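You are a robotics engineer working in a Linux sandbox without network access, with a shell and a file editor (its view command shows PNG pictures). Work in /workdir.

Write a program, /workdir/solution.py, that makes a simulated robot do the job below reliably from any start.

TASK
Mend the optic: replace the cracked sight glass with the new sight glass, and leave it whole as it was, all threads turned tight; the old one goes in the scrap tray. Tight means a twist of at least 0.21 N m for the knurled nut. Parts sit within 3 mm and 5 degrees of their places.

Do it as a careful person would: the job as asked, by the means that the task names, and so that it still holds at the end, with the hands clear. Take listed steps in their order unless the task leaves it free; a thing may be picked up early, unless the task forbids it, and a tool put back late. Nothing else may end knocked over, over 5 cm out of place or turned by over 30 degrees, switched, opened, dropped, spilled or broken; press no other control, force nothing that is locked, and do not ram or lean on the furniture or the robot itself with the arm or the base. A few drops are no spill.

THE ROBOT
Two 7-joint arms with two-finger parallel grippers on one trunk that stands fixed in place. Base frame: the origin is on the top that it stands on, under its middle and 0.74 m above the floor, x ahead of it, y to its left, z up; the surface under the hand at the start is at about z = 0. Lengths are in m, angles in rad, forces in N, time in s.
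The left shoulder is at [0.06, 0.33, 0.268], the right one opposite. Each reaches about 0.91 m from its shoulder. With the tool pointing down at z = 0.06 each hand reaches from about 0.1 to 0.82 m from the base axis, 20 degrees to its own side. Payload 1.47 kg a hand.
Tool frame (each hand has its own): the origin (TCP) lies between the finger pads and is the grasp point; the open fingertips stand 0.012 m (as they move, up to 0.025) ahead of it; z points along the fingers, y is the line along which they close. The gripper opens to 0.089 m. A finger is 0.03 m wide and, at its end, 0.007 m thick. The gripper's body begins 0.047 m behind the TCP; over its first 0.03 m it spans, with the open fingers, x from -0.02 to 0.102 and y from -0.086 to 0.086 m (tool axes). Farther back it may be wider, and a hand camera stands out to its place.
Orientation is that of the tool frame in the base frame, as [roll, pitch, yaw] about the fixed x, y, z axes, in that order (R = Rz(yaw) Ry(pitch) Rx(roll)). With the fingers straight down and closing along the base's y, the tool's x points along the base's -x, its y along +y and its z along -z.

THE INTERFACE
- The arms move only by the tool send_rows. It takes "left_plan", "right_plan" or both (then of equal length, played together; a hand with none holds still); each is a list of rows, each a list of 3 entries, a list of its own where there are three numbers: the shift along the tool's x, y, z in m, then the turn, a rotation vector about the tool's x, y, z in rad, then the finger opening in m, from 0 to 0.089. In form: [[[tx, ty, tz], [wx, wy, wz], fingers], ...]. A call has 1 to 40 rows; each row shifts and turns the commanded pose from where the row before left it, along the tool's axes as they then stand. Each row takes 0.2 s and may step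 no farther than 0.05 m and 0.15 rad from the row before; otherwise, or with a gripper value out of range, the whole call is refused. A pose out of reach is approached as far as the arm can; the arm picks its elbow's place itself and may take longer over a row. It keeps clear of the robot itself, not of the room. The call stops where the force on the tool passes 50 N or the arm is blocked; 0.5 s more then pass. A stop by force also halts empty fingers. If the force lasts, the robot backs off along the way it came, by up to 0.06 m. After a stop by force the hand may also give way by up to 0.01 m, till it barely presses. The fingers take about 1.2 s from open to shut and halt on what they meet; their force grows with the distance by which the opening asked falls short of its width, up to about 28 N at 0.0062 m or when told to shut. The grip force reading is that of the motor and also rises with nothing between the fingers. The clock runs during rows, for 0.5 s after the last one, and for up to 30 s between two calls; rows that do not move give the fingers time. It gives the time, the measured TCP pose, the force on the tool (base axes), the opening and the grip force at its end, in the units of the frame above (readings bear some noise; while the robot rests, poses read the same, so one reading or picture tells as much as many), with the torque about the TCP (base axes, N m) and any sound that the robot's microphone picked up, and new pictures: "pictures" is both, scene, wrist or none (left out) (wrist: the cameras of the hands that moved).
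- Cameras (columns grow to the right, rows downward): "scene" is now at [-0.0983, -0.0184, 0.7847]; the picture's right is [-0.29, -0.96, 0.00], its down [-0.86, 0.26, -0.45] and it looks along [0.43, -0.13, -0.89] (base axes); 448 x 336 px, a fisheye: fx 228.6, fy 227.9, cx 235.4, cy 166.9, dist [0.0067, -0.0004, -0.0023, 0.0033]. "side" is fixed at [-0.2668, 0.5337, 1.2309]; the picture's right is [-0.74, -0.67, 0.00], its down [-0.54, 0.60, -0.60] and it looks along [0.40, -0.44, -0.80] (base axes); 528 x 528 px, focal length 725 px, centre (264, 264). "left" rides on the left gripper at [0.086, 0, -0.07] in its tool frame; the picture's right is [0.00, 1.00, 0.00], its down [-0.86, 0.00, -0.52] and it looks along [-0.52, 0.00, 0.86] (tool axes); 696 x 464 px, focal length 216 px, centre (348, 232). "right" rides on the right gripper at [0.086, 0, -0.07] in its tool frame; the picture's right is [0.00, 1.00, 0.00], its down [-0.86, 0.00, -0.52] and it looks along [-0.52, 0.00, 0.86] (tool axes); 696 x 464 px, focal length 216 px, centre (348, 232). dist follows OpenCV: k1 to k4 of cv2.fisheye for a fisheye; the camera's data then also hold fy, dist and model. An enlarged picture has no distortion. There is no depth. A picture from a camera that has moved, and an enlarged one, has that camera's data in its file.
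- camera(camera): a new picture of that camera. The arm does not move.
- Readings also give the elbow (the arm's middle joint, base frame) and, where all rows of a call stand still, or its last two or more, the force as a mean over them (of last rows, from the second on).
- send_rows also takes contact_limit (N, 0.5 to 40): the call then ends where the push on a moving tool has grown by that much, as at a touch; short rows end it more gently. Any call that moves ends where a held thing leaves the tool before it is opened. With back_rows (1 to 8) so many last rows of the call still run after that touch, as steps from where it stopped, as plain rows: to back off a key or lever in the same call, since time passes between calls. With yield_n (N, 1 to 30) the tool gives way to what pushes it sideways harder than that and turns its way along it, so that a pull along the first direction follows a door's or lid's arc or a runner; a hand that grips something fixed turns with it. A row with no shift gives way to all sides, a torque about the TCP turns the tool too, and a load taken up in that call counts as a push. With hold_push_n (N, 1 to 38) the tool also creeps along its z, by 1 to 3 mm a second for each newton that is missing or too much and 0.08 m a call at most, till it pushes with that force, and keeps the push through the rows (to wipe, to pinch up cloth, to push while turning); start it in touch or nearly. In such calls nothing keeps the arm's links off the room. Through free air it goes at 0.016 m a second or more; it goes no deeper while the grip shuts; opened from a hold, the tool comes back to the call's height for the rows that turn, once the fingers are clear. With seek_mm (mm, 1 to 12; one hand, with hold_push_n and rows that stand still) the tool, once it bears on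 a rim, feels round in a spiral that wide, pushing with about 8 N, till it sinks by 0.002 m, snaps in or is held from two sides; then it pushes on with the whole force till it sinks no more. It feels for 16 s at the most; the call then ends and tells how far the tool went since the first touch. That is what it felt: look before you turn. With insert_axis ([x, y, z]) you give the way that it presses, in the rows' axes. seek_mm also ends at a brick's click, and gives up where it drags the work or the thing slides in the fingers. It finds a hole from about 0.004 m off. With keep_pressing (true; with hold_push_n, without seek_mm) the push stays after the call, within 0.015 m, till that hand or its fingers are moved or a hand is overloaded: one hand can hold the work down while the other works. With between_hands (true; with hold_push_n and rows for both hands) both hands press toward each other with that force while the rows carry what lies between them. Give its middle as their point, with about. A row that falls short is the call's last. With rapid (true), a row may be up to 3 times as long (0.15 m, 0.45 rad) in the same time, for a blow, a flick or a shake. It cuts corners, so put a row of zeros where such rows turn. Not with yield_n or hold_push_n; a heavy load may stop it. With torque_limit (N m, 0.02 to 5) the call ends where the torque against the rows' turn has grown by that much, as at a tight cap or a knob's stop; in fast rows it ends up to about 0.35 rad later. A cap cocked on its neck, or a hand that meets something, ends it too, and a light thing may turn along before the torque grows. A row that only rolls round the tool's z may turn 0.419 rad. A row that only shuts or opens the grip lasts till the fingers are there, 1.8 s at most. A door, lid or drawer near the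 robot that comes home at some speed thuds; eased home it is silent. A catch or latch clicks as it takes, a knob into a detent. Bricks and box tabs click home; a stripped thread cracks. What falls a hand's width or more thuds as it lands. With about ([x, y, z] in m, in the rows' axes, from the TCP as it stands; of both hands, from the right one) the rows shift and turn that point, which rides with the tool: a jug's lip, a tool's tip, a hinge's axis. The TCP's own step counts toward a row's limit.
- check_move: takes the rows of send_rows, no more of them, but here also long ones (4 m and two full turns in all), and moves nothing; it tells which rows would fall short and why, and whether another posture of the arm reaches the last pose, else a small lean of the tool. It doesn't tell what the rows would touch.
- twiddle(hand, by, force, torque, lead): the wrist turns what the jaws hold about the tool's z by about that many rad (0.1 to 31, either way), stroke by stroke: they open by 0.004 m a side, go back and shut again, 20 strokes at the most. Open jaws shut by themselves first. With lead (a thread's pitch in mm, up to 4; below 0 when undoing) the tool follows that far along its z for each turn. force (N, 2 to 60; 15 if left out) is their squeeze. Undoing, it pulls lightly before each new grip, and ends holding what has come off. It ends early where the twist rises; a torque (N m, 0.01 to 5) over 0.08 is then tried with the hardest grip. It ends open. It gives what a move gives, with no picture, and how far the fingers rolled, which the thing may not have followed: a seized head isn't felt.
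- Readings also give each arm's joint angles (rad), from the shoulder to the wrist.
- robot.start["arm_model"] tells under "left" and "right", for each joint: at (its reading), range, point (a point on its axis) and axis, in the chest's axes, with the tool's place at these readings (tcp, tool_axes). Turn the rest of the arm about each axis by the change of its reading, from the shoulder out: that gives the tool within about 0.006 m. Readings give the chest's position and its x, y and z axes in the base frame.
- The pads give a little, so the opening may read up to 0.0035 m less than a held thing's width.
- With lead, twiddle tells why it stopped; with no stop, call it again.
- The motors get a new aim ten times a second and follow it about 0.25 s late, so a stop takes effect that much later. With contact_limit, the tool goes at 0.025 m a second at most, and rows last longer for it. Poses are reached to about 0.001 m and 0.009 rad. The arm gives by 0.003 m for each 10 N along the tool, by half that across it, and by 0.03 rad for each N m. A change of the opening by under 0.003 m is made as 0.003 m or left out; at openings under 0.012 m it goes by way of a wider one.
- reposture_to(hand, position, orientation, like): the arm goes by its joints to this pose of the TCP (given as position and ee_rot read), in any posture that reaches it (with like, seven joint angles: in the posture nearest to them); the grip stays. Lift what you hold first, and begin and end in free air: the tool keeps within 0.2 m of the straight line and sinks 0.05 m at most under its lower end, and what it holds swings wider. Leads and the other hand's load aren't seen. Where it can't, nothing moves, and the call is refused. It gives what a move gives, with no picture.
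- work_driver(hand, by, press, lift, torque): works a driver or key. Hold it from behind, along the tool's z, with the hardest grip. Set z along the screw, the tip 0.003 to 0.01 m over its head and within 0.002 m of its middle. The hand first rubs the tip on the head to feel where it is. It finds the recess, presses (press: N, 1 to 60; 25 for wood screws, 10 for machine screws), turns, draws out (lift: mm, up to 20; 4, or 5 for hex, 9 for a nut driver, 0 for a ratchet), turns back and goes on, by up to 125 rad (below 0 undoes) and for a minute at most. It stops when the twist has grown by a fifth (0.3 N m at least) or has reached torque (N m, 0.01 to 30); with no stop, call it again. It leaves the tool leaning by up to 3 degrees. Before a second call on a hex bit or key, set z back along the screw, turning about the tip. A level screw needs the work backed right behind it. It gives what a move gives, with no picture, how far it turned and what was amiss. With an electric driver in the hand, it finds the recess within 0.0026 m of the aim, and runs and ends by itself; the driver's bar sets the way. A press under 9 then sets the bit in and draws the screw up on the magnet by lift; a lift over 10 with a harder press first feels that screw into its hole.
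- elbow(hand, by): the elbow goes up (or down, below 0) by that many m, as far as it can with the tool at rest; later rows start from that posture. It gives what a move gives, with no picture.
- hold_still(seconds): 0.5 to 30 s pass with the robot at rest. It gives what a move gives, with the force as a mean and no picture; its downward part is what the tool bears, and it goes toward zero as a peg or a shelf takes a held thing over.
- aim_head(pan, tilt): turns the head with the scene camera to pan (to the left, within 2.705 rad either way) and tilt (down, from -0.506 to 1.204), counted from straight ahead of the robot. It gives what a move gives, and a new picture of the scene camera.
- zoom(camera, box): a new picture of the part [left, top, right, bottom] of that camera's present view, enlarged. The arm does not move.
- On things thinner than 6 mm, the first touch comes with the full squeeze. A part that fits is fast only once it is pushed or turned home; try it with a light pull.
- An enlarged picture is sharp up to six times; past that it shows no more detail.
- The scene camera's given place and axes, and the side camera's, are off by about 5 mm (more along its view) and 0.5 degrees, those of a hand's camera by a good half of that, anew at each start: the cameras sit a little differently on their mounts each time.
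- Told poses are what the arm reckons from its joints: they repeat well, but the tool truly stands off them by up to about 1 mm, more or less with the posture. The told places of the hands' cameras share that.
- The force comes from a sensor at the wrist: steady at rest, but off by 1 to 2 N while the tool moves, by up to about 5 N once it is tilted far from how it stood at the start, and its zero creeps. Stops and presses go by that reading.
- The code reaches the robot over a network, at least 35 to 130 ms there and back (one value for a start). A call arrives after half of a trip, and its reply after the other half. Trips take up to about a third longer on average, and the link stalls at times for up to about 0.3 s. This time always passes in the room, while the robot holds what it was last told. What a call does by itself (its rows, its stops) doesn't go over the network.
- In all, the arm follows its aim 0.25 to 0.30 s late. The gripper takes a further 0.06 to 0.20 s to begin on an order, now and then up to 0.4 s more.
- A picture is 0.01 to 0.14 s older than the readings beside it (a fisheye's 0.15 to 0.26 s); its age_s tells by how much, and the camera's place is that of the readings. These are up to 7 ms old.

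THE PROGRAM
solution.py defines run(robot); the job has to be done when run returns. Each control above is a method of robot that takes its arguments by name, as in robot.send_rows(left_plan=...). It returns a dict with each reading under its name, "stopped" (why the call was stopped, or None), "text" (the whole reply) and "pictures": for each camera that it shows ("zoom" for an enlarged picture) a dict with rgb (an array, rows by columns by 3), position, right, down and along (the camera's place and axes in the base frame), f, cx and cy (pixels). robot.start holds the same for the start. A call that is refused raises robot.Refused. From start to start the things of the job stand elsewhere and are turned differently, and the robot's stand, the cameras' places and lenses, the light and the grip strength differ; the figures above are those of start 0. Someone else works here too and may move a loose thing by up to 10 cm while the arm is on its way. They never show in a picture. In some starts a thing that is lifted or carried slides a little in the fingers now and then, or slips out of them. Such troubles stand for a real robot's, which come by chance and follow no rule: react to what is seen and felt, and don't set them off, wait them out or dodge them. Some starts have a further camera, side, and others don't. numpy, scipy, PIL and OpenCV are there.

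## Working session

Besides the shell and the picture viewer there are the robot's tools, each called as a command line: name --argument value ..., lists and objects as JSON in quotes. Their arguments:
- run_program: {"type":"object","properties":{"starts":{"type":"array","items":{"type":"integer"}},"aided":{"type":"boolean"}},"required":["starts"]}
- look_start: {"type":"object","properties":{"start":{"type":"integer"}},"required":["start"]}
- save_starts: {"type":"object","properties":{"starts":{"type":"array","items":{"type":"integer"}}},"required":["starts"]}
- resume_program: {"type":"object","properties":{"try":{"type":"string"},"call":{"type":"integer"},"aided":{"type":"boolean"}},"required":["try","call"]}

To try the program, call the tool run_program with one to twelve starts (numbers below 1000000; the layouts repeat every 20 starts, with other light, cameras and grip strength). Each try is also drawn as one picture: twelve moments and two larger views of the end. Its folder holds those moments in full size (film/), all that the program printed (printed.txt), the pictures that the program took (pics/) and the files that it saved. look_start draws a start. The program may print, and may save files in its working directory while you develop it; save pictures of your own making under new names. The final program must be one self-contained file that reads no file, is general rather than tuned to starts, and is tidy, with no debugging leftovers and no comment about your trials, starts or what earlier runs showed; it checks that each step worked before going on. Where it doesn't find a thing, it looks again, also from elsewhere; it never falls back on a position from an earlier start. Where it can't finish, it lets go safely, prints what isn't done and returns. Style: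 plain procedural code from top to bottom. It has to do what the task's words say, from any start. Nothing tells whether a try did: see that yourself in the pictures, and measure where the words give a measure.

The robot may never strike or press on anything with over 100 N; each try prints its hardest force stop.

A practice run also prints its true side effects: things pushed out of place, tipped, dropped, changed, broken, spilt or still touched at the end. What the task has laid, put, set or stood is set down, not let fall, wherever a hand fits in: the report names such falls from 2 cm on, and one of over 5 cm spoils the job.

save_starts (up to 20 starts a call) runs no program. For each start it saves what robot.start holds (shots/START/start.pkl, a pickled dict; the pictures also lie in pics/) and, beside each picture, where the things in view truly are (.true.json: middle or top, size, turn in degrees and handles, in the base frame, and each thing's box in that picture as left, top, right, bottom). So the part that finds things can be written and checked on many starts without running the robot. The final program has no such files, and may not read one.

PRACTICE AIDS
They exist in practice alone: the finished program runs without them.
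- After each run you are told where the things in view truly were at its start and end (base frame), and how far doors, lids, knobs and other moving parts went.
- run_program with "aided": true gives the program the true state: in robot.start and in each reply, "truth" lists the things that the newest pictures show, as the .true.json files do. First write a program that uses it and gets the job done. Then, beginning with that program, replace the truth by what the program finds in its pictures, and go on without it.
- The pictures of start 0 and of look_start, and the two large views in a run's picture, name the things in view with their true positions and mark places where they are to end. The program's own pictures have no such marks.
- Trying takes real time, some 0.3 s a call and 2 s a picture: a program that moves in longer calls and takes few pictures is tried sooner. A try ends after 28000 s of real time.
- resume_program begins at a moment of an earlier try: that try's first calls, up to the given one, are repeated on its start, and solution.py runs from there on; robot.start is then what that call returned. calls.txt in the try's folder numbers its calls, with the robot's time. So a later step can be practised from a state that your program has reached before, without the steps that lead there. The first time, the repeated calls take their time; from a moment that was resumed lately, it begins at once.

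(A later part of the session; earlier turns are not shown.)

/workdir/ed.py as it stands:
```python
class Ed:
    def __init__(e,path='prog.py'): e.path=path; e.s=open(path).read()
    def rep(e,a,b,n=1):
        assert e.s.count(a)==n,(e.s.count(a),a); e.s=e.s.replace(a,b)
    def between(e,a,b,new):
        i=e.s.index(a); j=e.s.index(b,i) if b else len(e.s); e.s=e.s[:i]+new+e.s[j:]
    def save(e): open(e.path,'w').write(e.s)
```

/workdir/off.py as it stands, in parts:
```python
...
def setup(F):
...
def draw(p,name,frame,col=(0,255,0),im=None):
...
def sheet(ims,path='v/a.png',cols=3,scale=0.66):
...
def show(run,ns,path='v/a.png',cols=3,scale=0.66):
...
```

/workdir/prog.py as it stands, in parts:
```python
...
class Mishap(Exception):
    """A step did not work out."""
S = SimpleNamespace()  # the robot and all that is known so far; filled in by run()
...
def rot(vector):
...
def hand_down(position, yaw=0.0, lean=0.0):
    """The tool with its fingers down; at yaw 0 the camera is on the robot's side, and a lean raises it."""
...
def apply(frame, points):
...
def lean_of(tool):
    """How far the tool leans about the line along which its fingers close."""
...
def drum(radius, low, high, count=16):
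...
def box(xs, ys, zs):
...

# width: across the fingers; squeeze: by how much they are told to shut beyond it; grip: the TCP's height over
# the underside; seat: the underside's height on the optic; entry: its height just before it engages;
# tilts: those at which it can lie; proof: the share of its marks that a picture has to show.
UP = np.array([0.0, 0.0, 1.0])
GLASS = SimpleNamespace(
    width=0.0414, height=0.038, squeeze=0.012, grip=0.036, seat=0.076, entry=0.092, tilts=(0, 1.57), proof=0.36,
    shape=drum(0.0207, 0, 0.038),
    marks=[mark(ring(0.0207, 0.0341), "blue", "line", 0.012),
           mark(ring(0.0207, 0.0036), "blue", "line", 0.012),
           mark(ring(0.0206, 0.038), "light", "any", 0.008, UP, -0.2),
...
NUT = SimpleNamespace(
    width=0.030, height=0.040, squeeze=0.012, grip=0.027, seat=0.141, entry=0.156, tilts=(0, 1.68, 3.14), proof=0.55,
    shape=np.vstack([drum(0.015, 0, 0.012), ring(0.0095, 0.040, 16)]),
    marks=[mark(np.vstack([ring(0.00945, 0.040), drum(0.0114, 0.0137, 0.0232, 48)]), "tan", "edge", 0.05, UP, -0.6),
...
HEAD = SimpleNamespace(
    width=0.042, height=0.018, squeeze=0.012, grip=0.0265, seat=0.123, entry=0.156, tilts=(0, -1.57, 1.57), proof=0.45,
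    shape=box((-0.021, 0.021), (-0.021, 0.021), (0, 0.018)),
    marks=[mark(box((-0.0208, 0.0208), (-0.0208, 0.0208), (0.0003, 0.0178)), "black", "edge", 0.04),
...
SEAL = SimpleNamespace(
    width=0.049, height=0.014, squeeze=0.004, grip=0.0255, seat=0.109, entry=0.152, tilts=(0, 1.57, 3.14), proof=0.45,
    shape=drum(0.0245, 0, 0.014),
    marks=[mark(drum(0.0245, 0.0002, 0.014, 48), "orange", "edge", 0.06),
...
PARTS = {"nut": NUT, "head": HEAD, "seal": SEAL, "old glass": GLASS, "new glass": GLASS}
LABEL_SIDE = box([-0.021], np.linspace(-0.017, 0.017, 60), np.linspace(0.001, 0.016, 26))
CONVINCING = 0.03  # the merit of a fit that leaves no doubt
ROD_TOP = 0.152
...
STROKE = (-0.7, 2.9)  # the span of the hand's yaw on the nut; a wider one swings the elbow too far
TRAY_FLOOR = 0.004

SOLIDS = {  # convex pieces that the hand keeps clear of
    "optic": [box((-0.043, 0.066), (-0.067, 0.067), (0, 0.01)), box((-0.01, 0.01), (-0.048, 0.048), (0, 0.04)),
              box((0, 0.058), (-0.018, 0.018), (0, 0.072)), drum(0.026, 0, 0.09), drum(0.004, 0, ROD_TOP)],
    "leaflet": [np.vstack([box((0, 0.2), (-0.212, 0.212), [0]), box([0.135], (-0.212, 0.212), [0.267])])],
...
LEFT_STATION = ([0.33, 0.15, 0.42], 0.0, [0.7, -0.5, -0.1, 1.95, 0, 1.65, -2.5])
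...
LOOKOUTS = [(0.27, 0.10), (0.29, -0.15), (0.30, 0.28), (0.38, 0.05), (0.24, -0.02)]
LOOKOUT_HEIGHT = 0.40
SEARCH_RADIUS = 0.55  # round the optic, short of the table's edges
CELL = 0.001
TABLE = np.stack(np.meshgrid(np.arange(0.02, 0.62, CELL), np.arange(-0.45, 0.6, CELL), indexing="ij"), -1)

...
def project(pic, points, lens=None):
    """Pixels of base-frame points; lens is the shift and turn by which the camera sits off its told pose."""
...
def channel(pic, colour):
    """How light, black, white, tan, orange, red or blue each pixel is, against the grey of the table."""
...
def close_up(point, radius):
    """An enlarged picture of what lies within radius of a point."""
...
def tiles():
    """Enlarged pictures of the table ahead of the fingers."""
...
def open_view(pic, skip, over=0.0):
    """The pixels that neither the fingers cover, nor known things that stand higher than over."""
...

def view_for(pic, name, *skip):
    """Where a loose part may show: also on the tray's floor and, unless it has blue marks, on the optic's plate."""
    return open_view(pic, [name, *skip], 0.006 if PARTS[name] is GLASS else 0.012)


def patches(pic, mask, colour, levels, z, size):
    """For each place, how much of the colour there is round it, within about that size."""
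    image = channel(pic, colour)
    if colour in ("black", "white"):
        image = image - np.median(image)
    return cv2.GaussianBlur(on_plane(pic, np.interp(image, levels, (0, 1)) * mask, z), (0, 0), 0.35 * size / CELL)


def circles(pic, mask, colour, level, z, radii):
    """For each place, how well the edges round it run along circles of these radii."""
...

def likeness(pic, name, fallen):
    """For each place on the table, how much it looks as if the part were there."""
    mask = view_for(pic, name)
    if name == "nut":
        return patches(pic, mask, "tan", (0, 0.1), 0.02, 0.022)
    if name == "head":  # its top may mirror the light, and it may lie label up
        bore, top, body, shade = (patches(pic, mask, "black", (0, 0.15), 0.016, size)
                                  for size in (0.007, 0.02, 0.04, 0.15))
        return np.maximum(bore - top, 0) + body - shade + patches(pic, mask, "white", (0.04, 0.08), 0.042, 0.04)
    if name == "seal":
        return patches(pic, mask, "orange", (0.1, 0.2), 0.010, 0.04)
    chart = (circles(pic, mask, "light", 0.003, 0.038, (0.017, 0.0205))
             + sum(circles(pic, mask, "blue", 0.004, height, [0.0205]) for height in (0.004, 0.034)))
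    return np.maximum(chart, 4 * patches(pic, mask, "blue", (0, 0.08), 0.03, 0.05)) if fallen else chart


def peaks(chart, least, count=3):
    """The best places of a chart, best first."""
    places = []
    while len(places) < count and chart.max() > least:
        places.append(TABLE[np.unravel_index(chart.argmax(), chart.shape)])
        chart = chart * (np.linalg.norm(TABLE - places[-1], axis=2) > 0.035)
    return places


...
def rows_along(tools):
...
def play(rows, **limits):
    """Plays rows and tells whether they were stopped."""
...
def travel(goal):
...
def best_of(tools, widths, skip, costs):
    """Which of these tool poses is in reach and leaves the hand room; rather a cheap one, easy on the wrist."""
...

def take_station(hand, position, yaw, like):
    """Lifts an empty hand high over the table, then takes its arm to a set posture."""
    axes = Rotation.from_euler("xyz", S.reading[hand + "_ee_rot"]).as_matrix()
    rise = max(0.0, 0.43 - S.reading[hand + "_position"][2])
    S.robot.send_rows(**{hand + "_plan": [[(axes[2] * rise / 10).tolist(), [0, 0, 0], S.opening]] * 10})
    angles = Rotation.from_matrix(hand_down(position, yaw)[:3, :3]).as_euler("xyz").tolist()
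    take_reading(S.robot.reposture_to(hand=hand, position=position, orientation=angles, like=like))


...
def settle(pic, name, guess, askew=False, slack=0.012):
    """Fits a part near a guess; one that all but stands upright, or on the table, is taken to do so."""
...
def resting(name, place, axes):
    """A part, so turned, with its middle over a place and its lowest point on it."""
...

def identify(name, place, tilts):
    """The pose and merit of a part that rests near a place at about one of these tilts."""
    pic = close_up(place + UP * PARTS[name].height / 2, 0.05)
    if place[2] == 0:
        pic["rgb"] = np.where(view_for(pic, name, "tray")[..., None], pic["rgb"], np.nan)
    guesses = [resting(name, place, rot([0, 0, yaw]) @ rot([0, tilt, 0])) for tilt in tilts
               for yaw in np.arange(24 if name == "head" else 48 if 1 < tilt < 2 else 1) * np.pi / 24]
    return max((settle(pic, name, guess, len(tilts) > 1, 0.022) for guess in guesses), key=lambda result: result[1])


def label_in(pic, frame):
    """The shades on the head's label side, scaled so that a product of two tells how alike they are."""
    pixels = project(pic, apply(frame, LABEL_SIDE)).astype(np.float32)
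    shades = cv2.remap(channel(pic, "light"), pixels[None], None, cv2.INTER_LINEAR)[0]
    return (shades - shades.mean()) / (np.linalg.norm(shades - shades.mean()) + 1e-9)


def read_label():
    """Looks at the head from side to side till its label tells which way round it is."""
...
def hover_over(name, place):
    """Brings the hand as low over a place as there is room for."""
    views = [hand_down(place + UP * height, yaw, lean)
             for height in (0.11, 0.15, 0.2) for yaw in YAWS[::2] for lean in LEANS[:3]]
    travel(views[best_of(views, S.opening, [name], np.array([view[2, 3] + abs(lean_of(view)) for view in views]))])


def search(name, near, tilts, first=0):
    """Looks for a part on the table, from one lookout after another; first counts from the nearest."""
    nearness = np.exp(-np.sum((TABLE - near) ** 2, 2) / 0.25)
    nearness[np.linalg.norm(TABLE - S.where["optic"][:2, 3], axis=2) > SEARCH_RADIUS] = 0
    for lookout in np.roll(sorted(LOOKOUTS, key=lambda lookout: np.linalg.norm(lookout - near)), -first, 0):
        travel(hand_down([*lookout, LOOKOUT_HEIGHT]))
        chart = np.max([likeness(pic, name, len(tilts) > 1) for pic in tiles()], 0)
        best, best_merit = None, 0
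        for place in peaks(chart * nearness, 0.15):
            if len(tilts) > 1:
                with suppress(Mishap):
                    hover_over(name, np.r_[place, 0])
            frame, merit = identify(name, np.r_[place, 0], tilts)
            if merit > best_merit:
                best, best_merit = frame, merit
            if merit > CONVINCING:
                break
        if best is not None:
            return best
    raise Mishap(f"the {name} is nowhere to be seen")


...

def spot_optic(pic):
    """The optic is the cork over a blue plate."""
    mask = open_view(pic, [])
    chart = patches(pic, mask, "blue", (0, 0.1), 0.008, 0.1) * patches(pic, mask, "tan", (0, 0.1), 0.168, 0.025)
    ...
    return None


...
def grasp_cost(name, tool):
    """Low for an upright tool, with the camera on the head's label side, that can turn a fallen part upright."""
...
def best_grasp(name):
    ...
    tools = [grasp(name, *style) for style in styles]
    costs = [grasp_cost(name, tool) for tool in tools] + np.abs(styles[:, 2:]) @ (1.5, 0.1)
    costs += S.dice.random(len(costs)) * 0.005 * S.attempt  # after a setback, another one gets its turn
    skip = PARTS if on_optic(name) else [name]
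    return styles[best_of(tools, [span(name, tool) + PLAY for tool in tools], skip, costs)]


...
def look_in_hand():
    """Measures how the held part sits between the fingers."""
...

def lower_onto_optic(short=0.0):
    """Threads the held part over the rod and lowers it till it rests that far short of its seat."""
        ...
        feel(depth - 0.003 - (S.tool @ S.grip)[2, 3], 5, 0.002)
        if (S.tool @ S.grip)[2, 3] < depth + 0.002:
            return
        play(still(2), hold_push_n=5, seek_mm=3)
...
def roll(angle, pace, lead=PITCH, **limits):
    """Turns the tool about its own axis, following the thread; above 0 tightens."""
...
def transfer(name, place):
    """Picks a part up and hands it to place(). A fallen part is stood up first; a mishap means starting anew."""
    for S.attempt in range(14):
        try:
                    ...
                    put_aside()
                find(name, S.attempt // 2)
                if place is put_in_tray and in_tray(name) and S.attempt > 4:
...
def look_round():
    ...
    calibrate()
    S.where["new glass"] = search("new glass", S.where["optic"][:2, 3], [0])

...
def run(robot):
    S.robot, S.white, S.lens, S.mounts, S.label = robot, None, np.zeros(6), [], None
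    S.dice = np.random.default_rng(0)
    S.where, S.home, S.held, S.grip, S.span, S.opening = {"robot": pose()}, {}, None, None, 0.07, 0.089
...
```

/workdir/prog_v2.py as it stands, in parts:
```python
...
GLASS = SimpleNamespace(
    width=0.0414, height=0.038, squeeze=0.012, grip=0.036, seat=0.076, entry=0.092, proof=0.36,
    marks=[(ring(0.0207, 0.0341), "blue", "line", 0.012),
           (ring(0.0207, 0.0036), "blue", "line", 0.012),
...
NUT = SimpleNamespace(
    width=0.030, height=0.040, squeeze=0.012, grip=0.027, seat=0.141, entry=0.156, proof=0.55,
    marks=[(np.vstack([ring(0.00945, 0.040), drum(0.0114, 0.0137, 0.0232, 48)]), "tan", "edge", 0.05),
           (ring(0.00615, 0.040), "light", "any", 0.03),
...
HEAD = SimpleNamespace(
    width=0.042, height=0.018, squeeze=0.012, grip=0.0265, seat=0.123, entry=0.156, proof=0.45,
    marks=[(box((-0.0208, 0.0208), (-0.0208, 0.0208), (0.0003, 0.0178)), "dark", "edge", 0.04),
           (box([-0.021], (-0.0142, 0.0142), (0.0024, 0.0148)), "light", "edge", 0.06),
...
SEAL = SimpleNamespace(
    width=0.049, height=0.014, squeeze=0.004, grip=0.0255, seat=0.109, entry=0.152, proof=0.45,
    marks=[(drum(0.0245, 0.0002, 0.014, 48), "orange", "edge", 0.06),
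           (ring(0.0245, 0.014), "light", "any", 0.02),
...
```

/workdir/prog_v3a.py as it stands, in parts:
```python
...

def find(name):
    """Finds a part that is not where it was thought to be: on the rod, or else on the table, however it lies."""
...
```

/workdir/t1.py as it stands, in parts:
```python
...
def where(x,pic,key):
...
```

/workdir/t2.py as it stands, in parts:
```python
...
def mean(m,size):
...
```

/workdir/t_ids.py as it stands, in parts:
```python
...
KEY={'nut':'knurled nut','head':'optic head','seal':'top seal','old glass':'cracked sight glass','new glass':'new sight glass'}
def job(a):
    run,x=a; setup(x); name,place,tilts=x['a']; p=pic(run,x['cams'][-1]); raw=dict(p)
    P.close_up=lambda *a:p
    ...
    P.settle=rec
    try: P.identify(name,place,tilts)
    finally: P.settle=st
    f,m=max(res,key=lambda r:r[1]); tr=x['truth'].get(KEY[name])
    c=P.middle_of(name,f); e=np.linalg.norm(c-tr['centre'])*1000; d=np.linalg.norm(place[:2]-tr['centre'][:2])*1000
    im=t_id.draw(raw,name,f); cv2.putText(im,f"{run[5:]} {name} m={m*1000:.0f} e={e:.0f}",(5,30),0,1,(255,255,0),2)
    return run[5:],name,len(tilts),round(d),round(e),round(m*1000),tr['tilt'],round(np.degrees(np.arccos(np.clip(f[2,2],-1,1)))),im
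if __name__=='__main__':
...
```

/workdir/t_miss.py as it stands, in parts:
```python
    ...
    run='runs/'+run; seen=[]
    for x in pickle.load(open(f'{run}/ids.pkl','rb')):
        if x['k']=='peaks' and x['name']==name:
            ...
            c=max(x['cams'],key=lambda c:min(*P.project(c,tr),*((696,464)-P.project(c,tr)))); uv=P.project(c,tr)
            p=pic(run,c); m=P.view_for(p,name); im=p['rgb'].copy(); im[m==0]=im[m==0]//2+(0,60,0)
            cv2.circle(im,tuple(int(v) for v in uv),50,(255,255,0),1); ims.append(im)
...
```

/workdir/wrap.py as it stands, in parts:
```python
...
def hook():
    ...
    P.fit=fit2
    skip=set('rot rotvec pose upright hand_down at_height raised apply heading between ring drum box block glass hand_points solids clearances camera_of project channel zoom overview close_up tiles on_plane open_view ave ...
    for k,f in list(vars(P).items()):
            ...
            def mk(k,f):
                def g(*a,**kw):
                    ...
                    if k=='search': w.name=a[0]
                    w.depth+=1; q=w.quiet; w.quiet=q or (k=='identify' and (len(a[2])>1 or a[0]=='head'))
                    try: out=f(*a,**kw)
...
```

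```bash
cd /workdir && python - <<'E'
from ed import Ed
e=Ed()
e.rep('''# tilts: those at which it can lie; proof: the share of its marks that a picture has to show.''','''# proof: the share of its marks that a picture has to show; rests: the tilts at which it comes to rest, upright
# first, each with the number of headings to try.''')
e.rep('''entry=0.092, tilts=(0, 1.57), proof=0.36,
    shape=''','''entry=0.092, proof=0.36,
    rests=((0, 1), (0.35, 12), (1.57, 48)), shape=''')
e.rep('''entry=0.156, tilts=(0, 1.68, 3.14), proof=0.55,
    shape=''','''entry=0.156, proof=0.55,
    rests=((0, 1), (1.68, 48), (3.14, 1)), shape=''')
e.rep('''entry=0.156, tilts=(0, -1.57, 1.57), proof=0.45,
    shape=''','''entry=0.156, proof=0.45,
    rests=((0, 48), (1.57, 48)), shape=''')
e.rep('''entry=0.152, tilts=(0, 1.57, 3.14), proof=0.45,
    shape=''','''entry=0.152, proof=0.45,
    rests=((0, 1), (1.57, 48), (3.14, 1)), shape=''')
e.between('def view_for','def patches','')
e.between('def likeness','def peaks','''def likeness(pic, name, strayed):
    """For each place on the table, the tray's floor or the optic's plate, how much it looks like the part."""
    mask = open_view(pic, [name], PLATE_TOP)
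    if name == "nut":
        return patches(pic, mask, "tan", (0, 0.1), 0.02, 0.022)
    if name == "seal":
        return patches(pic, mask, "orange", (0.1, 0.2), 0.010, 0.04)
    if name == "head":  # its top may mirror the light, and it may lie label up
        bore, top, body, shade = (patches(pic, mask, "black", (0, 0.15), 0.016, size)
                                  for size in (0.007, 0.02, 0.04, 0.15))
        return np.maximum(bore - top, 0) + body - shade + patches(pic, mask, "white", (0.04, 0.08), 0.042, 0.04)
    off_plate = open_view(pic, [name], TRAY_FLOOR)
    chart = (circles(pic, mask, "light", 0.003, 0.038, (0.017, 0.0205))
             + sum(circles(pic, off_plate, "blue", 0.004, height, [0.0205]) for height in (0.004, 0.034)))
    return np.maximum(chart, 4 * patches(pic, off_plate, "blue", (0, 0.08), 0.03, 0.05)) if strayed else chart


''')
e.rep('TRAY_FLOOR = 0.004\n','TRAY_FLOOR = 0.004\nPLATE_TOP = 0.01\n')
e.rep('(-0.067, 0.067), (0, 0.01)), box((-0.01, 0.01), (-0.048, 0.048), (0, 0.04)),\n              box((0, 0.058), (-0.018, 0.018), (0, 0.072)), drum(0.026, 0, 0.09), drum(0.004, 0, ROD_TOP)],',
 '(-0.067, 0.067), (0, PLATE_TOP)), box((-0.01, 0.01), (-0.048, 0.048), (0, 0.04)),\n              box((0, 0.058), (-0.018, 0.018), (0, 0.072)), drum(0.026, 0, 0.09), drum(0.004, 0, ROD_TOP)],')
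e.between('def identify','def label_in','''def shades_at(pic, colour, points):
    return cv2.remap(channel(pic, colour), project(pic, points)[None].astype(np.float32), None, cv2.INTER_LINEAR)[0]


def identify(name, place, strayed):
    """The pose and merit of a part that stands near a place or, if it has strayed, rests there in any way."""
    part = PARTS[name]
    pic = close_up(place + UP * part.height / 2, 0.05)
    if place[2] == 0:
        pic["rgb"] = np.where(open_view(pic, [name, "tray"], PLATE_TOP)[..., None], pic["rgb"], np.nan)
    guesses = [resting(name, place, rot(UP * 2 * np.pi * k / count) @ rot([0, tilt, 0]))
               for tilt, count in (part.rests if strayed else part.rests[:1]) for k in range(count)]
    frame, merit = max((settle(pic, name, guess, strayed, 0.02 if strayed else 0.012) for guess in guesses),
                       key=lambda result: result[1])
    amber = np.mean(shades_at(pic, "tan", apply(frame, drum(0.019, 0, GLASS.height))) > 0.08) > 0.25
    return frame, -1.0 if part is GLASS and amber != (name == "old glass") else merit


''')
e.rep('''    pixels = project(pic, apply(frame, LABEL_SIDE)).astype(np.float32)
    shades = cv2.remap(channel(pic, "light"), pixels[None], None, cv2.INTER_LINEAR)[0]
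''','''    shades = shades_at(pic, "light", apply(frame, LABEL_SIDE))
''')
e.between('def search(','def spot_optic','''def search(name, near, strayed):
    """Looks for a part on the table, from one lookout after another. Later attempts begin elsewhere and ask less."""
    nearness = np.exp(-np.sum((TABLE - near) ** 2, 2) / 0.25)
    nearness[np.linalg.norm(TABLE - S.where["optic"][:2, 3], axis=2) > SEARCH_RADIUS] = 0
    lookouts = sorted(LOOKOUTS, key=lambda lookout: np.linalg.norm(lookout - near))
    for lookout in np.roll(lookouts, -(S.attempt // 2), 0):
        travel(hand_down([*lookout, LOOKOUT_HEIGHT]))
        chart = np.max([likeness(pic, name, strayed) for pic in tiles()], 0)
        for place in peaks(chart * nearness, 0.15):
            if strayed:
                with suppress(Mishap):
                    hover_over(name, np.r_[place, 0])
            frame, merit = identify(name, np.r_[place, 0], strayed)
            if merit > CONVINCING * (1 - S.attempt / ATTEMPTS):
                return frame
    raise Mishap(f"the {name} is nowhere to be seen")


def find(name):
    """Finds a part that is not where it was thought to be: on the rod, or else on the table, however it lies."""
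    play(rows_along(between(S.tool, hand_down(LEFT_STATION[0]), 0.035, 0.14)))
    take_station("left", *LEFT_STATION)
    travel(hand_down([*S.where["optic"][:2, 3], 0.22]))
    frame, merit = identify(name, S.where["optic"][:3, 3] + UP * (PARTS[name].seat + 0.002), False)
    S.where[name] = frame if merit > CONVINCING / 2 else search(name, S.where[name][:2, 3], True)
    if name == "head" and S.label is not None:
        read_label()


''')
e.rep('CONVINCING = 0.03 ','CONVINCING = 0.022 ')
e.rep('CELL = 0.001\n','ATTEMPTS = 14  # for each step\nCELL = 0.001\n')
e.rep('for S.attempt in range(14)','for S.attempt in range(ATTEMPTS)')
e.rep('find(name, S.attempt // 2)','find(name)')
e.rep('S.where["optic"][:2, 3], [0])','S.where["optic"][:2, 3], False)')
e.rep("S.dice = np.random.default_rng(0)","S.attempt, S.dice = 0, np.random.default_rng(0)")
e.rep('''def lower_onto_optic''','''def is_down(depth):
    """Whether the held part has got that low; if it seems not, it may have slid in the fingers."""
    if (S.tool @ S.grip)[2, 3] > depth + 0.002:
        look_in_hand()
    return (S.tool @ S.grip)[2, 3] <= depth + 0.002


def lower_onto_optic''')
e.rep('        if (S.tool @ S.grip)[2, 3] < depth + 0.002:\n','        if is_down(depth):\n',2)
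e.save()
e=Ed('wrap.py'); e.rep("len(a[2])>1","a[2]"); e.rep("yaw_of best_of","yaw_of best_of shades_at is_down"); e.save()
e=Ed('t_ids.py'); e.rep("name,place,tilts=x['a'];","name,place,tilts=x['a']; tilts=tilts if isinstance(tilts,bool) else len(tilts)>1;"); e.rep("len(tilts),round","tilts,round")
e.rep("try: P.identify(name,place,tilts)","try: f,m=P.identify(name,place,tilts)"); e.rep("f,m=max(res,key=lambda r:r[1]); ","")
e.rep("r[5]<=0","r[5]<=20"); e.rep("r[5]>-5","r[5]>10"); e.save()
e=Ed('t_miss.py'); e.rep("P.view_for(p,name)","P.open_view(p,[name],0.01)"); e.save()
E
python t_chart.py "new glass" 031 | tail -22;  python t_chart.py "old glass" 030 031
```

```text
('031_start81', 'new glass', 0, 0.72, 0.52, [1, 499, 502])
('031_start81', 'new glass', 0, 0.01, 0.51, [419, 413, 210])
('031_start81', 'new glass', 0, 0.01, 0.31, [218, 66, 58])
('031_start81', 'new glass', 0, 0.02, 0.38, [219, 66, 209])
('031_start81', 'new glass', 0, 0.01, 0.46, [431, 210, 438])
('031_start87', 'new glass', 0, 0.91, 0.31, [2, 219, 32])
('031_start91', 'new glass', 0, 0.59, 0.27, [3, 135, 114])
('031_start91', 'new glass', 20, 0.65, 0.27, [6, 132, 193])
('031_start91', 'new glass', 20, 0.82, 0.74, [6, 504, 503])
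('031_start91', 'new glass', 20, 0.65, 0.31, [5, 371, 201])
('031_start91', 'new glass', 20, 0.67, 0.28, [4, 61, 111])
('031_start91', 'new glass', 20, 0.58, 0.25, [5, 203, 64])
('031_start94', 'new glass', 0, 1.01, 0.31, [1, 35, 36])
('031_start96', 'new glass', 0, 0.91, 0.61, [1, 415, 438])
('031_start97', 'new glass', 0, 0.8, 0.48, [2, 224, 267])
('031_start98', 'new glass', 0, 1.07, 0.34, [1, 513, 426])
('031_start99', 'new glass', 0, 0.69, 0.58, [2, 554, 554])
('031_start99', 'new glass', 0, 0.47, 0.33, [2, 171, 75])
('030_start81', 'old glass', 13, 1.67, 0.52, [7, 496, 38])
('030_start81', 'old glass', 13, 2.14, 0.33, [5, 150, 40])
('030_start81', 'old glass', 13, 1.09, 0.38, [4, 445, 37])
('030_start81', 'old glass', 13, 1.28, 0.31, [5, 215, 46])
('030_start81', 'old glass', 13, 1.38, 0.5, [7, 510, 480])
('030_start82', 'old glass', 90, 1.22, 0.45, [1, 41, 358])
('030_start82', 'old glass', 90, 0.83, 0.49, [6, 208, 227])
('030_start82', 'old glass', 180, 1.64, 0.46, [2, 307, 212])
('030_start82', 'old glass', 180, 1.41, 0.45, [1, 173, 174])
('030_start82', 'old glass', 180, 1.43, 0.46, [1, 231, 231])
('030_start91', 'old glass', 90, 0.99, 0.31, [1, 38, 41])
('030_start91', 'old glass', 90, 0.76, 0.36, [3, 354, 190])
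('030_start91', 'old glass', 90, 0.83, 0.34, [4, 130, 35])
('030_start91', 'old glass', 180, 1.73, 0.36, [2, 378, 37])
('030_start91', 'old glass', 180, 1.77, 0.36, [1, 258, 287])
('030_start94', 'old glass', 0, 2.0, 0.3, [1, 354, 37])
('030_start94', 'old glass', 0, 1.93, 0.32, [1, 386, 40])
('030_start94', 'old glass', 0, 1.98, 0.31, [1, 406, 315])
('031_start81', 'old glass', 90, 1.24, 0.51, [2, 516, 35])
('031_start81', 'old glass', 0, 1.71, 0.33, [2, 388, 39])
('031_start91', 'old glass', 0, 1.69, 0.28, [3, 102, 186])
('031_start94', 'old glass', 0, 2.01, 0.28, [2, 334, 353])
```

```bash
cd /workdir && time timeout 570 python t_ids.py "nut,head,seal,old glass" 031
```

```text
38
nut true  [(10, 1), (33, 2), (34, 1), (34, 1)]
nut false []
head true  [(-19, 24), (-15, 17), (8, 0), (12, 1), (12, 24), (13, 1), (21, 1), (25, 1), (26, 1), (26, 1), (26, 1), (27, 1), (31, 1), (39, 1), (39, 1), (39, 1), (39, 2), (41, 0)]
head false [-32, -32, -32, -25, -20]
seal true  [(59, 1), (64, 1), (89, 1), (91, 1), (99, 1), (109, 1), (110, 1)]
seal false []
old glass true  [(32, 1), (61, 0), (63, 0), (70, 1)]
old glass false []
('031_start91', 'head', True, 18, 1, 12, 90, 90)
('031_start91', 'head', True, 21, 0, 8, 90, 90)
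('031_start91', 'head', True, 30, 17, -15, 180, 82)
('031_start91', 'head', True, 28, 24, 12, 180, 12)
('031_start98', 'nut', True, 8, 1, 10, 99, 97)
('031_start98', 'head', True, 7, 1, 13, 90, 90)
('031_start98', 'head', True, 29, 24, -19, 90, 14)
real	2m32.011s
user	5m0.051s
sys	0m0.619s
```

View /workdir/v/a.png

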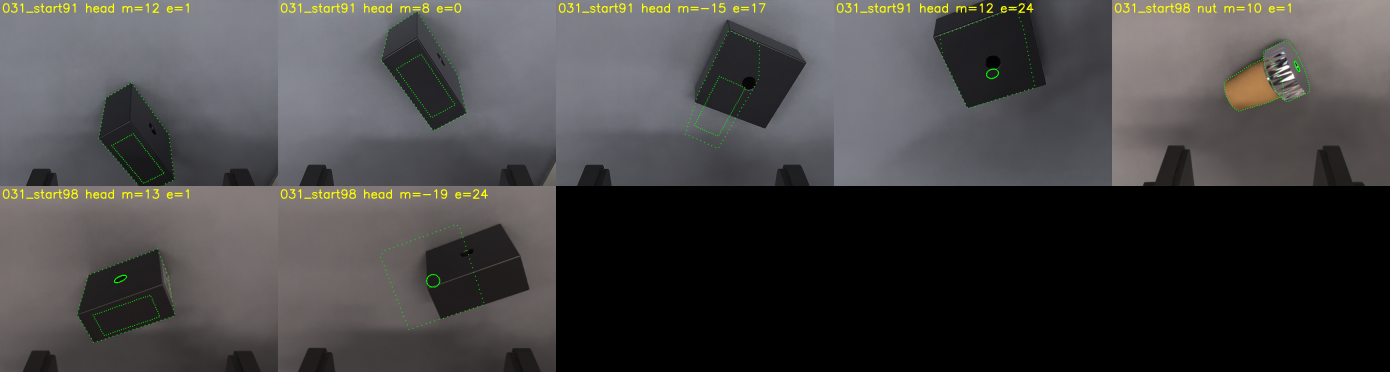

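```bash
cd /workdir && python - <<'E'
from ed import Ed
e=Ed()
e.between('# width: across','UP = np','''# width: across the fingers; squeeze: by how much they are told to shut beyond it; grip: the TCP's height over
# the underside; seat: the underside's height on the optic; entry: its height just before it engages;
# proof: the share of its marks that a picture has to show; doubt: the merit that a search asks beyond that;
# rests: the tilts at which it comes to rest, upright first, each with the number of headings to try.
''')
e.rep("proof=0.36,","proof=0.36, doubt=0.024,"); e.rep("proof=0.55,","proof=0.55, doubt=0.006,")
e.rep("entry=0.156, proof=0.45,","entry=0.156, proof=0.45, doubt=0.015,"); e.rep("entry=0.152, proof=0.45,","entry=0.152, proof=0.45, doubt=0.02,")
e.rep("rests=((0, 48), (1.57, 48))","rests=((0, 36), (1.57, 36), (-1.57, 36))")
e.between("CONVINCING = ","ROD_TOP","")
e.rep("merit > CONVINCING * (1","merit > PARTS[name].doubt * (1")
e.rep("merit > CONVINCING / 2","merit > PARTS[name].doubt / 2")
e.rep('''def take_station''','''def whims(count):
    """Small random costs that grow with the setbacks, so that other ways get their turn."""
    return S.dice.random(count) * 0.005 * S.attempt


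def take_station''')
e.rep('''    costs = [grasp_cost(name, tool) for tool in tools] + np.abs(styles[:, 2:]) @ (1.5, 0.1)
    costs += S.dice.random(len(costs)) * 0.005 * S.attempt  # after a setback, another one gets its turn
''','''    costs = [grasp_cost(name, tool) for tool in tools] + np.abs(styles[:, 2:]) @ (1.5, 0.1) + whims(len(tools))
''')
e.rep('''    travel(views[best_of(views, S.opening, [name], np.array([view[2, 3] + abs(lean_of(view)) for view in views]))])
''','''    costs = [view[2, 3] + abs(lean_of(view)) for view in views] + whims(len(views))
    travel(views[best_of(views, S.opening, [name], costs)])
''')
e.save()
e=Ed('wrap.py'); e.rep("yaw_of best_of","yaw_of whims best_of"); e.save()
E
awk 'length>120' prog.py; python -c "import prog"
```

```text
(no output)
```

run_program --starts '[81,91,100,101,102,103,104,105]' --aided true

```text
start 81: the program ran to its end; ended at 1122 s after 1005 calls; force stops 0; side effects: none; picture: runs/032_start81/film.png
truly, at the start (base frame, m): new sight glass middle [0.357, 0.032, 0.019], turned -107.0 degrees; top seal middle [0.255, 0.12, 0.116], turned -90.0 degrees; optic head middle [0.255, 0.12, 0.132], turned -90.0 degrees; knurled nut middle [0.255, 0.12, 0.16], turned -90.0 degrees; cork middle [0.255, 0.12, 0.168], turned -90.0 degrees; cracked sight glass middle [0.255, 0.12, 0.095], turned -90.0 degrees; optic scrap top [0.284, -0.099, 0.004], turned -94.0 degrees; leaflet middle [0.517, 0.065, 0.133], turned -87.0 degrees; scrap tray middle [0.284, -0.099, 0.015], turned -94.0 degrees
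truly, at the end (base frame, m): new sight glass middle [0.255, 0.12, 0.095], turned -165.0 degrees; top seal middle [0.255, 0.12, 0.116], turned -103.0 degrees; optic head middle [0.255, 0.12, 0.132], turned -90.0 degrees; knurled nut middle [0.255, 0.12, 0.16], turned 153.0 degrees; cork middle [0.255, 0.12, 0.168], turned 153.0 degrees; cracked sight glass middle [0.287, -0.099, 0.023], turned -179.0 degrees; optic scrap top [0.284, -0.099, 0.004], turned -94.0 degrees; leaflet middle [0.517, 0.065, 0.133], turned -87.0 degrees; scrap tray middle [0.284, -0.099, 0.015], turned -94.0 degrees
test drop old glass 0.203
Setback: the old glass slipped out of the fingers.
test drop new glass 0.153
Setback: the new glass slipped out of the fingers.
test drop seal 0.193
Setback: the seal slipped out of the fingers.
The new glass is in, the nut is tight and the old glass is in the tray.
calls 1005 t 1121.9

start 91: the program ran to its end; ended at 939 s after 664 calls; force stops 0; side effects: none; picture: runs/032_start91/film.png
truly, at the start (base frame, m): new sight glass middle [0.289, 0.081, 0.019], turned 73.0 degrees; top seal middle [0.205, 0.17, 0.116], turned -90.0 degrees; optic head middle [0.205, 0.17, 0.132], turned -90.0 degrees; knurled nut middle [0.205, 0.17, 0.16], turned -90.0 degrees; cork middle [0.205, 0.17, 0.168], turned -90.0 degrees; cracked sight glass middle [0.205, 0.17, 0.095], turned -90.0 degrees; optic scrap top [0.189, -0.063, 0.004], turned -154.0 degrees; clamp bar middle [0.285, 0.61, 0.004], turned -97.0 degrees; leaflet middle [0.473, 0.176, 0.133], turned -103.0 degrees
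truly, at the end (base frame, m): new sight glass middle [0.206, 0.17, 0.095], turned 121.0 degrees; top seal middle [0.205, 0.17, 0.116], turned -89.0 degrees; optic head middle [0.205, 0.17, 0.132], turned -91.0 degrees; knurled nut middle [0.205, 0.17, 0.16], turned 114.0 degrees; cork middle [0.205, 0.17, 0.168], turned 114.0 degrees; cracked sight glass middle [0.194, -0.071, 0.023], turned -179.0 degrees; optic scrap top [0.191, -0.069, 0.004], turned -156.0 degrees; leaflet middle [0.473, 0.176, 0.133], turned -103.0 degrees; scrap tray middle [0.191, -0.069, 0.015], turned -156.0 degrees
test drop head 0.19
Setback: the head slipped out of the fingers.
test drop old glass 0.204
Setback: the old glass slipped out of the fingers.
test drop new glass 0.201
Setback: the new glass slipped out of the fingers.
The new glass is in, the nut is tight and the old glass is in the tray.
calls 664 t 938.6

start 100: the program ran to its end; ended at 1093 s after 751 calls; force stops 0; side effects: none; picture: runs/032_start100/film.png
truly, at the start (base frame, m): new sight glass middle [0.255, -0.089, 0.019], turned 91.0 degrees; top seal middle [0.305, 0.07, 0.116], turned -90.0 degrees; optic head middle [0.305, 0.07, 0.132], turned -90.0 degrees; knurled nut middle [0.305, 0.07, 0.16], turned -90.0 degrees; cork middle [0.305, 0.07, 0.168], turned -90.0 degrees; cracked sight glass middle [0.305, 0.07, 0.095], turned -90.0 degrees; optic scrap top [0.28, -0.231, 0.004], turned 153.0 degrees; leaflet middle [0.484, 0.187, 0.133], turned -83.0 degrees; scrap tray middle [0.28, -0.231, 0.015], turned 153.0 degrees
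truly, at the end (base frame, m): new sight glass middle [0.305, 0.07, 0.095], turned 91.0 degrees; top seal middle [0.305, 0.07, 0.116], turned 164.0 degrees; optic head middle [0.305, 0.07, 0.132], turned -90.0 degrees; knurled nut middle [0.305, 0.07, 0.16], turned -162.0 degrees; cork middle [0.305, 0.07, 0.168], turned -162.0 degrees; cracked sight glass middle [0.283, -0.233, 0.023], turned -90.0 degrees; optic scrap top [0.28, -0.231, 0.004], turned 153.0 degrees; leaflet middle [0.484, 0.187, 0.133], turned -83.0 degrees; scrap tray middle [0.28, -0.231, 0.015], turned 153.0 degrees
test drop seal 0.162
Setback: the seal slipped out of the fingers.
test drop seal 0.131
Setback: the seal slipped out of the fingers.
test drop head 0.102
Setback: the head slipped out of the fingers.
Setback: the head is not where it was.
The new glass is in, the nut is tight and the old glass is in the tray.
calls 751 t 1093.4

start 101: the program ran to its end; ended at 754 s after 529 calls; force stops 0; side effects: none; picture: runs/032_start101/film.png
truly, at the start (base frame, m): new sight glass middle [0.357, 0.032, 0.019], turned -107.0 degrees; top seal middle [0.255, 0.12, 0.116], turned -90.0 degrees; optic head middle [0.255, 0.12, 0.132], turned -90.0 degrees; knurled nut middle [0.255, 0.12, 0.16], turned -90.0 degrees; cork middle [0.255, 0.12, 0.168], turned -90.0 degrees; cracked sight glass middle [0.255, 0.12, 0.095], turned -90.0 degrees; optic scrap top [0.284, -0.099, 0.004], turned -94.0 degrees; leaflet middle [0.517, 0.065, 0.133], turned -87.0 degrees; scrap tray middle [0.284, -0.099, 0.015], turned -94.0 degrees
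truly, at the end (base frame, m): new sight glass middle [0.255, 0.12, 0.095], turned 117.0 degrees; top seal middle [0.255, 0.12, 0.116], turned -113.0 degrees; optic head middle [0.255, 0.119, 0.132], turned -91.0 degrees; knurled nut middle [0.255, 0.12, 0.16], turned -149.0 degrees; cork middle [0.255, 0.12, 0.168], turned -149.0 degrees; cracked sight glass middle [0.287, -0.098, 0.023], turned -90.0 degrees; optic scrap top [0.284, -0.099, 0.004], turned -94.0 degrees; leaflet middle [0.517, 0.065, 0.133], turned -87.0 degrees; scrap tray middle [0.284, -0.099, 0.015], turned -94.0 degrees
test drop nut 0.164
Setback: the nut slipped out of the fingers.
test drop seal 0.072
Setback: the seal slipped out of the fingers.
test drop nut 0.072
Setback: the nut slipped out of the fingers.
The new glass is in, the nut is tight and the old glass is in the tray.
calls 529 t 753.7

start 102: the program ran to its end; ended at 695 s after 544 calls; force stops 0; side effects: none; picture: runs/032_start102/film.png
truly, at the start (base frame, m): new sight glass middle [0.257, 0.063, 0.019], turned -4.0 degrees; top seal middle [0.255, 0.22, 0.116], turned -90.0 degrees; optic head middle [0.255, 0.22, 0.132], turned -90.0 degrees; knurled nut middle [0.255, 0.22, 0.16], turned -90.0 degrees; cork middle [0.255, 0.22, 0.168], turned -90.0 degrees; cracked sight glass middle [0.255, 0.22, 0.095], turned -90.0 degrees; optic scrap top [0.156, -0.059, 0.004], turned -53.0 degrees; leaflet middle [0.447, 0.214, 0.133], turned -84.0 degrees; clamp bar middle [0.335, 0.66, 0.004], turned -97.0 degrees; scrap tray middle [0.156, -0.059, 0.015], turned -53.0 degrees
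truly, at the end (base frame, m): new sight glass middle [0.255, 0.22, 0.095], turned 17.0 degrees; top seal middle [0.255, 0.22, 0.116], turned -90.0 degrees; optic head middle [0.255, 0.22, 0.132], turned -90.0 degrees; knurled nut middle [0.255, 0.22, 0.16], turned 180.0 degrees; cork middle [0.255, 0.22, 0.168], turned 180.0 degrees; cracked sight glass middle [0.159, -0.059, 0.023], turned -67.0 degrees; optic scrap top [0.156, -0.059, 0.004], turned -53.0 degrees; leaflet middle [0.447, 0.214, 0.133], turned -84.0 degrees; scrap tray middle [0.156, -0.059, 0.015], turned -53.0 degrees
test drop new glass 0.153
Setback: the new glass slipped out of the fingers.
test drop nut 0.194
Setback: the nut slipped out of the fingers.
The new glass is in, the nut is tight and the old glass is in the tray.
calls 544 t 695.4

start 103: the program ran to its end; ended at 1929 s after 1303 calls; force stops 0; side effects: none; picture: runs/032_start103/film.png
truly, at the start (base frame, m): new sight glass middle [0.352, 0.068, 0.019], turned -107.0 degrees; top seal middle [0.305, 0.22, 0.116], turned -90.0 degrees; optic head middle [0.305, 0.22, 0.132], turned -90.0 degrees; knurled nut middle [0.305, 0.22, 0.16], turned -90.0 degrees; cork middle [0.305, 0.22, 0.168], turned -90.0 degrees; cracked sight glass middle [0.305, 0.22, 0.095], turned -90.0 degrees; optic scrap top [0.319, -0.071, 0.004], turned 3.0 degrees; leaflet middle [0.562, 0.196, 0.133], turned -77.0 degrees; scrap tray middle [0.319, -0.071, 0.015], turned 3.0 degrees
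truly, at the end (base frame, m): new sight glass middle [0.305, 0.221, 0.095], turned -110.0 degrees; top seal middle [0.305, 0.221, 0.116], turned -96.0 degrees; optic head middle [0.305, 0.22, 0.132], turned -90.0 degrees; knurled nut middle [0.254, 0.212, 0.024], turned -103.0 degrees; cork middle [0.25, 0.212, 0.031], turned -103.0 degrees; cracked sight glass middle [0.322, -0.073, 0.023], turned -90.0 degrees; optic scrap top [0.319, -0.071, 0.004], turned 3.0 degrees; leaflet middle [0.562, 0.196, 0.133], turned -77.0 degrees; scrap tray middle [0.319, -0.071, 0.015], turned 3.0 degrees
test drop head 0.193
Setback: the head slipped out of the fingers.
test drop nut 0.194
Setback: the nut slipped out of the fingers.
Setback: the nut is nowhere to be seen.
Setback: the nut is nowhere to be seen.
Setback: the nut is nowhere to be seen.
Setback: the nut is nowhere to be seen.
Setback: the nut is nowhere to be seen.
Setback: the nut is nowhere to be seen.
Setback: the nut is nowhere to be seen.
Setback: the nut is nowhere to be seen.
Setback: the nut is nowhere to be seen.
Setback: the nut is nowhere to be seen.
Setback: the nut is being moved.
Setback: the nut is nowhere to be seen.
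Setback: the nut is being moved.
Stopped, as the nut could not be moved. Still to do: screw on the nut
calls 1303 t 1929.1

start 104: the program ran to its end; ended at 1949 s after 1193 calls; force stops 0; side effects: none; picture: runs/032_start104/film.png
truly, at the start (base frame, m): new sight glass middle [0.215, 0.197, 0.019], turned 83.0 degrees; top seal middle [0.305, 0.22, 0.116], turned -90.0 degrees; optic head middle [0.305, 0.22, 0.132], turned -90.0 degrees; knurled nut middle [0.305, 0.22, 0.16], turned -90.0 degrees; cork middle [0.305, 0.22, 0.168], turned -90.0 degrees; cracked sight glass middle [0.305, 0.22, 0.095], turned -90.0 degrees; optic scrap top [0.229, -0.071, 0.004], turned -39.0 degrees; clamp bar middle [0.385, 0.66, 0.004], turned -97.0 degrees; leaflet middle [0.583, 0.087, 0.133], turned -85.0 degrees
truly, at the end (base frame, m): new sight glass middle [0.305, 0.219, 0.095], turned 80.0 degrees; top seal middle [0.305, 0.22, 0.116], turned -95.0 degrees; optic head middle [0.305, 0.22, 0.132], turned -90.0 degrees; knurled nut middle [0.305, 0.22, 0.16], turned -45.0 degrees; cork middle [0.305, 0.22, 0.168], turned -46.0 degrees; cracked sight glass middle [0.204, -0.083, 0.025], turned 172.0 degrees; optic scrap top [0.229, -0.071, 0.004], turned -39.0 degrees; leaflet middle [0.583, 0.087, 0.133], turned -85.0 degrees; scrap tray middle [0.229, -0.071, 0.015], turned -39.0 degrees
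test drop head 0.193
Setback: the head slipped out of the fingers.
test drop old glass 0.115
Setback: the old glass slipped out of the fingers.
Setback: the hand has no room there.
Setback: the hand has no room there.
Setback: the hand has no room there.
Setback: the hand has no room there.
test drop nut 0.034
Setback: the nut slipped out of the fingers.
The new glass is in, the nut is tight and the old glass is in the tray.
calls 1193 t 1948.7

start 105: the program ran to its end; ended at 753 s after 539 calls; force stops 0; side effects: none; picture: runs/032_start105/film.png
truly, at the start (base frame, m): new sight glass middle [0.094, 0.148, 0.019], turned 41.0 degrees; top seal middle [0.205, 0.12, 0.116], turned -90.0 degrees; optic head middle [0.205, 0.12, 0.132], turned -90.0 degrees; knurled nut middle [0.205, 0.12, 0.16], turned -90.0 degrees; cork middle [0.205, 0.12, 0.168], turned -90.0 degrees; cracked sight glass middle [0.205, 0.12, 0.095], turned -90.0 degrees; optic scrap top [0.117, -0.179, 0.004], turned -156.0 degrees; leaflet middle [0.427, 0.075, 0.133], turned -102.0 degrees; clamp bar middle [0.285, 0.56, 0.004], turned -97.0 degrees
truly, at the end (base frame, m): new sight glass middle [0.205, 0.12, 0.095], turned 81.0 degrees; top seal middle [0.205, 0.12, 0.116], turned -89.0 degrees; optic head middle [0.205, 0.12, 0.132], turned -90.0 degrees; knurled nut middle [0.205, 0.12, 0.16], turned -66.0 degrees; cork middle [0.205, 0.12, 0.168], turned -66.0 degrees; cracked sight glass middle [0.121, -0.179, 0.023], turned -67.0 degrees; optic scrap top [0.117, -0.179, 0.004], turned -156.0 degrees; leaflet middle [0.427, 0.075, 0.133], turned -102.0 degrees; scrap tray middle [0.117, -0.179, 0.015], turned -156.0 degrees
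test drop nut 0.102
Setback: the nut slipped out of the fingers.
test drop head 0.162
test drop nut 0.194
Setback: the nut slipped out of the fingers.
The new glass is in, the nut is tight and the old glass is in the tray.
calls 539 t 753.3
```

```bash
cd /workdir && cat > t_miss2.py <<'E'
from off import *
import sys,t_id
from t_ids import KEY
ims=[]; name=sys.argv[1]
for run in sys.argv[2:]:
    run='runs/'+run; seen=[]
    for x in pickle.load(open(f'{run}/ids.pkl','rb')):
        if x['k']=='identify' and x['name']==name:
            setup(x); tr=x['truth'][KEY[name]]
            if np.linalg.norm(x['a'][1][:2]-tr['centre'][:2])>0.04 or x['a'][1][2]>0: continue
            key=np.r_[x['tool'][:3,3],x['tool'][:3,0]*0.1]
            if any(np.linalg.norm(key-k)<0.02 for k in seen): continue
            seen.append(key); p=pic(run,x['cams'][-1]); m=P.open_view(p,[name,'tray'],0.01)
            im=t_id.draw(p,name,x['out'][0]); im[m==0]=im[m==0]//2+(0,0,60)
            cv2.putText(im,f"m={x['out'][1]*1000:.0f} tilt {tr['tilt']}",(5,30),0,1,(255,255,0),2); ims.append(im)
sheet(ims[:12],'v/a.png',4,0.5)
E
python t_miss2.py nut 032_start103; grep -c "check:" runs/032_start*/log.txt; grep "check:" runs/032_start81/log.txt | cut -c1-150 | sed -E 's/#[0-9]+//; s/[0-9.]+/N/g' | sort | uniq -c | sort -rn | head -4
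```

```text
runs/032_start100/log.txt:6
runs/032_start101/log.txt:0
runs/032_start102/log.txt:0
runs/032_start103/log.txt:10
runs/032_start104/log.txt:0
runs/032_start105/log.txt:3
runs/032_start81/log.txt:254
runs/032_start91/log.txt:21
     65    check: left hand would fall short: row N, N (row N: the arm is stretched; short by N m and N rad; another posture of the arm reaches th
     42    check: left hand would fall short: row N, N, N (row N: the arm is stretched; short by N m and N rad; another posture of the arm reaches
     26    check: left hand would fall short: row N (row N: the arm is stretched; short by N m and N rad; another posture of the arm reaches the l
     24    check: left hand would fall short: row N, N, N (row N: the arm is stretched; short by N m and N rad; no clear posture reaches the last 
```

View /workdir/v/a.png

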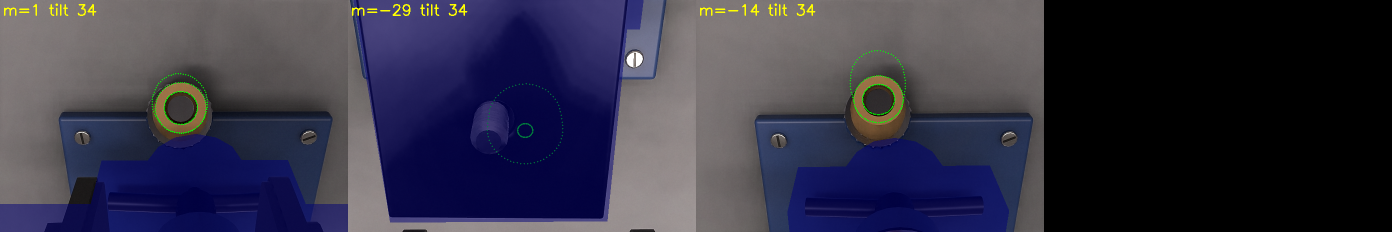

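```bash
cd /workdir && python - <<'E'
from ed import Ed
e=Ed()
e.rep("rests=((0, 1), (1.68, 48), (3.14, 1)), shape=np.vstack","rests=((0, 1), (0.55, 12), (1.68, 48), (3.14, 1)),\n    shape=np.vstack")
e.save()
E
cat > t_first.py <<'E'
from off import *
import t_ids
out=[]
for f in sorted(glob.glob('runs/0[23]*_start*/ids.pkl')):
    x=[x for x in pickle.load(open(f,'rb')) if x['k']=='identify']
    if x and x[0]['name']=='new glass' and (x[0]['a'][2] is False or x[0]['a'][2]==[0]):
        r=t_ids.job((f[:-8],x[0])); out.append((r[5],r[4],r[0]))
print(sorted(out)[:8],len(out),np.median([o[0] for o in out]))
E
python t_first.py; python - <<'E'
import sys; sys.path.insert(0,'/workdir')
from off import *
import t_ids
run='runs/032_start103'
for x in [x for x in pickle.load(open(run+'/ids.pkl','rb')) if x['k']=='identify' and x['name']=='nut' and x['a'][1][2]==0 and np.linalg.norm(x['a'][1][:2]-(0.254,0.212))<0.03][:4]: print(t_ids.job((run,x))[:-1])
E
```

```text
[(-35, 142, '028_start84'), (-12, 1, '032_start104'), (12, 1, '031_start98'), (34, 0, '032_start105'), (34, 2, '030_start95'), (38, 1, '029_start90'), (41, 1, '028_start89'), (44, 0, '029_start85')] 38 57.0
('032_start103', 'nut', True, 2, 2, 30, 34, 34)
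('032_start103', 'nut', True, 4, 2, 30, 34, 34)
('032_start103', 'nut', True, 0, 2, 27, 34, 34)
('032_start103', 'nut', True, 2, 2, 29, 34, 34)
```

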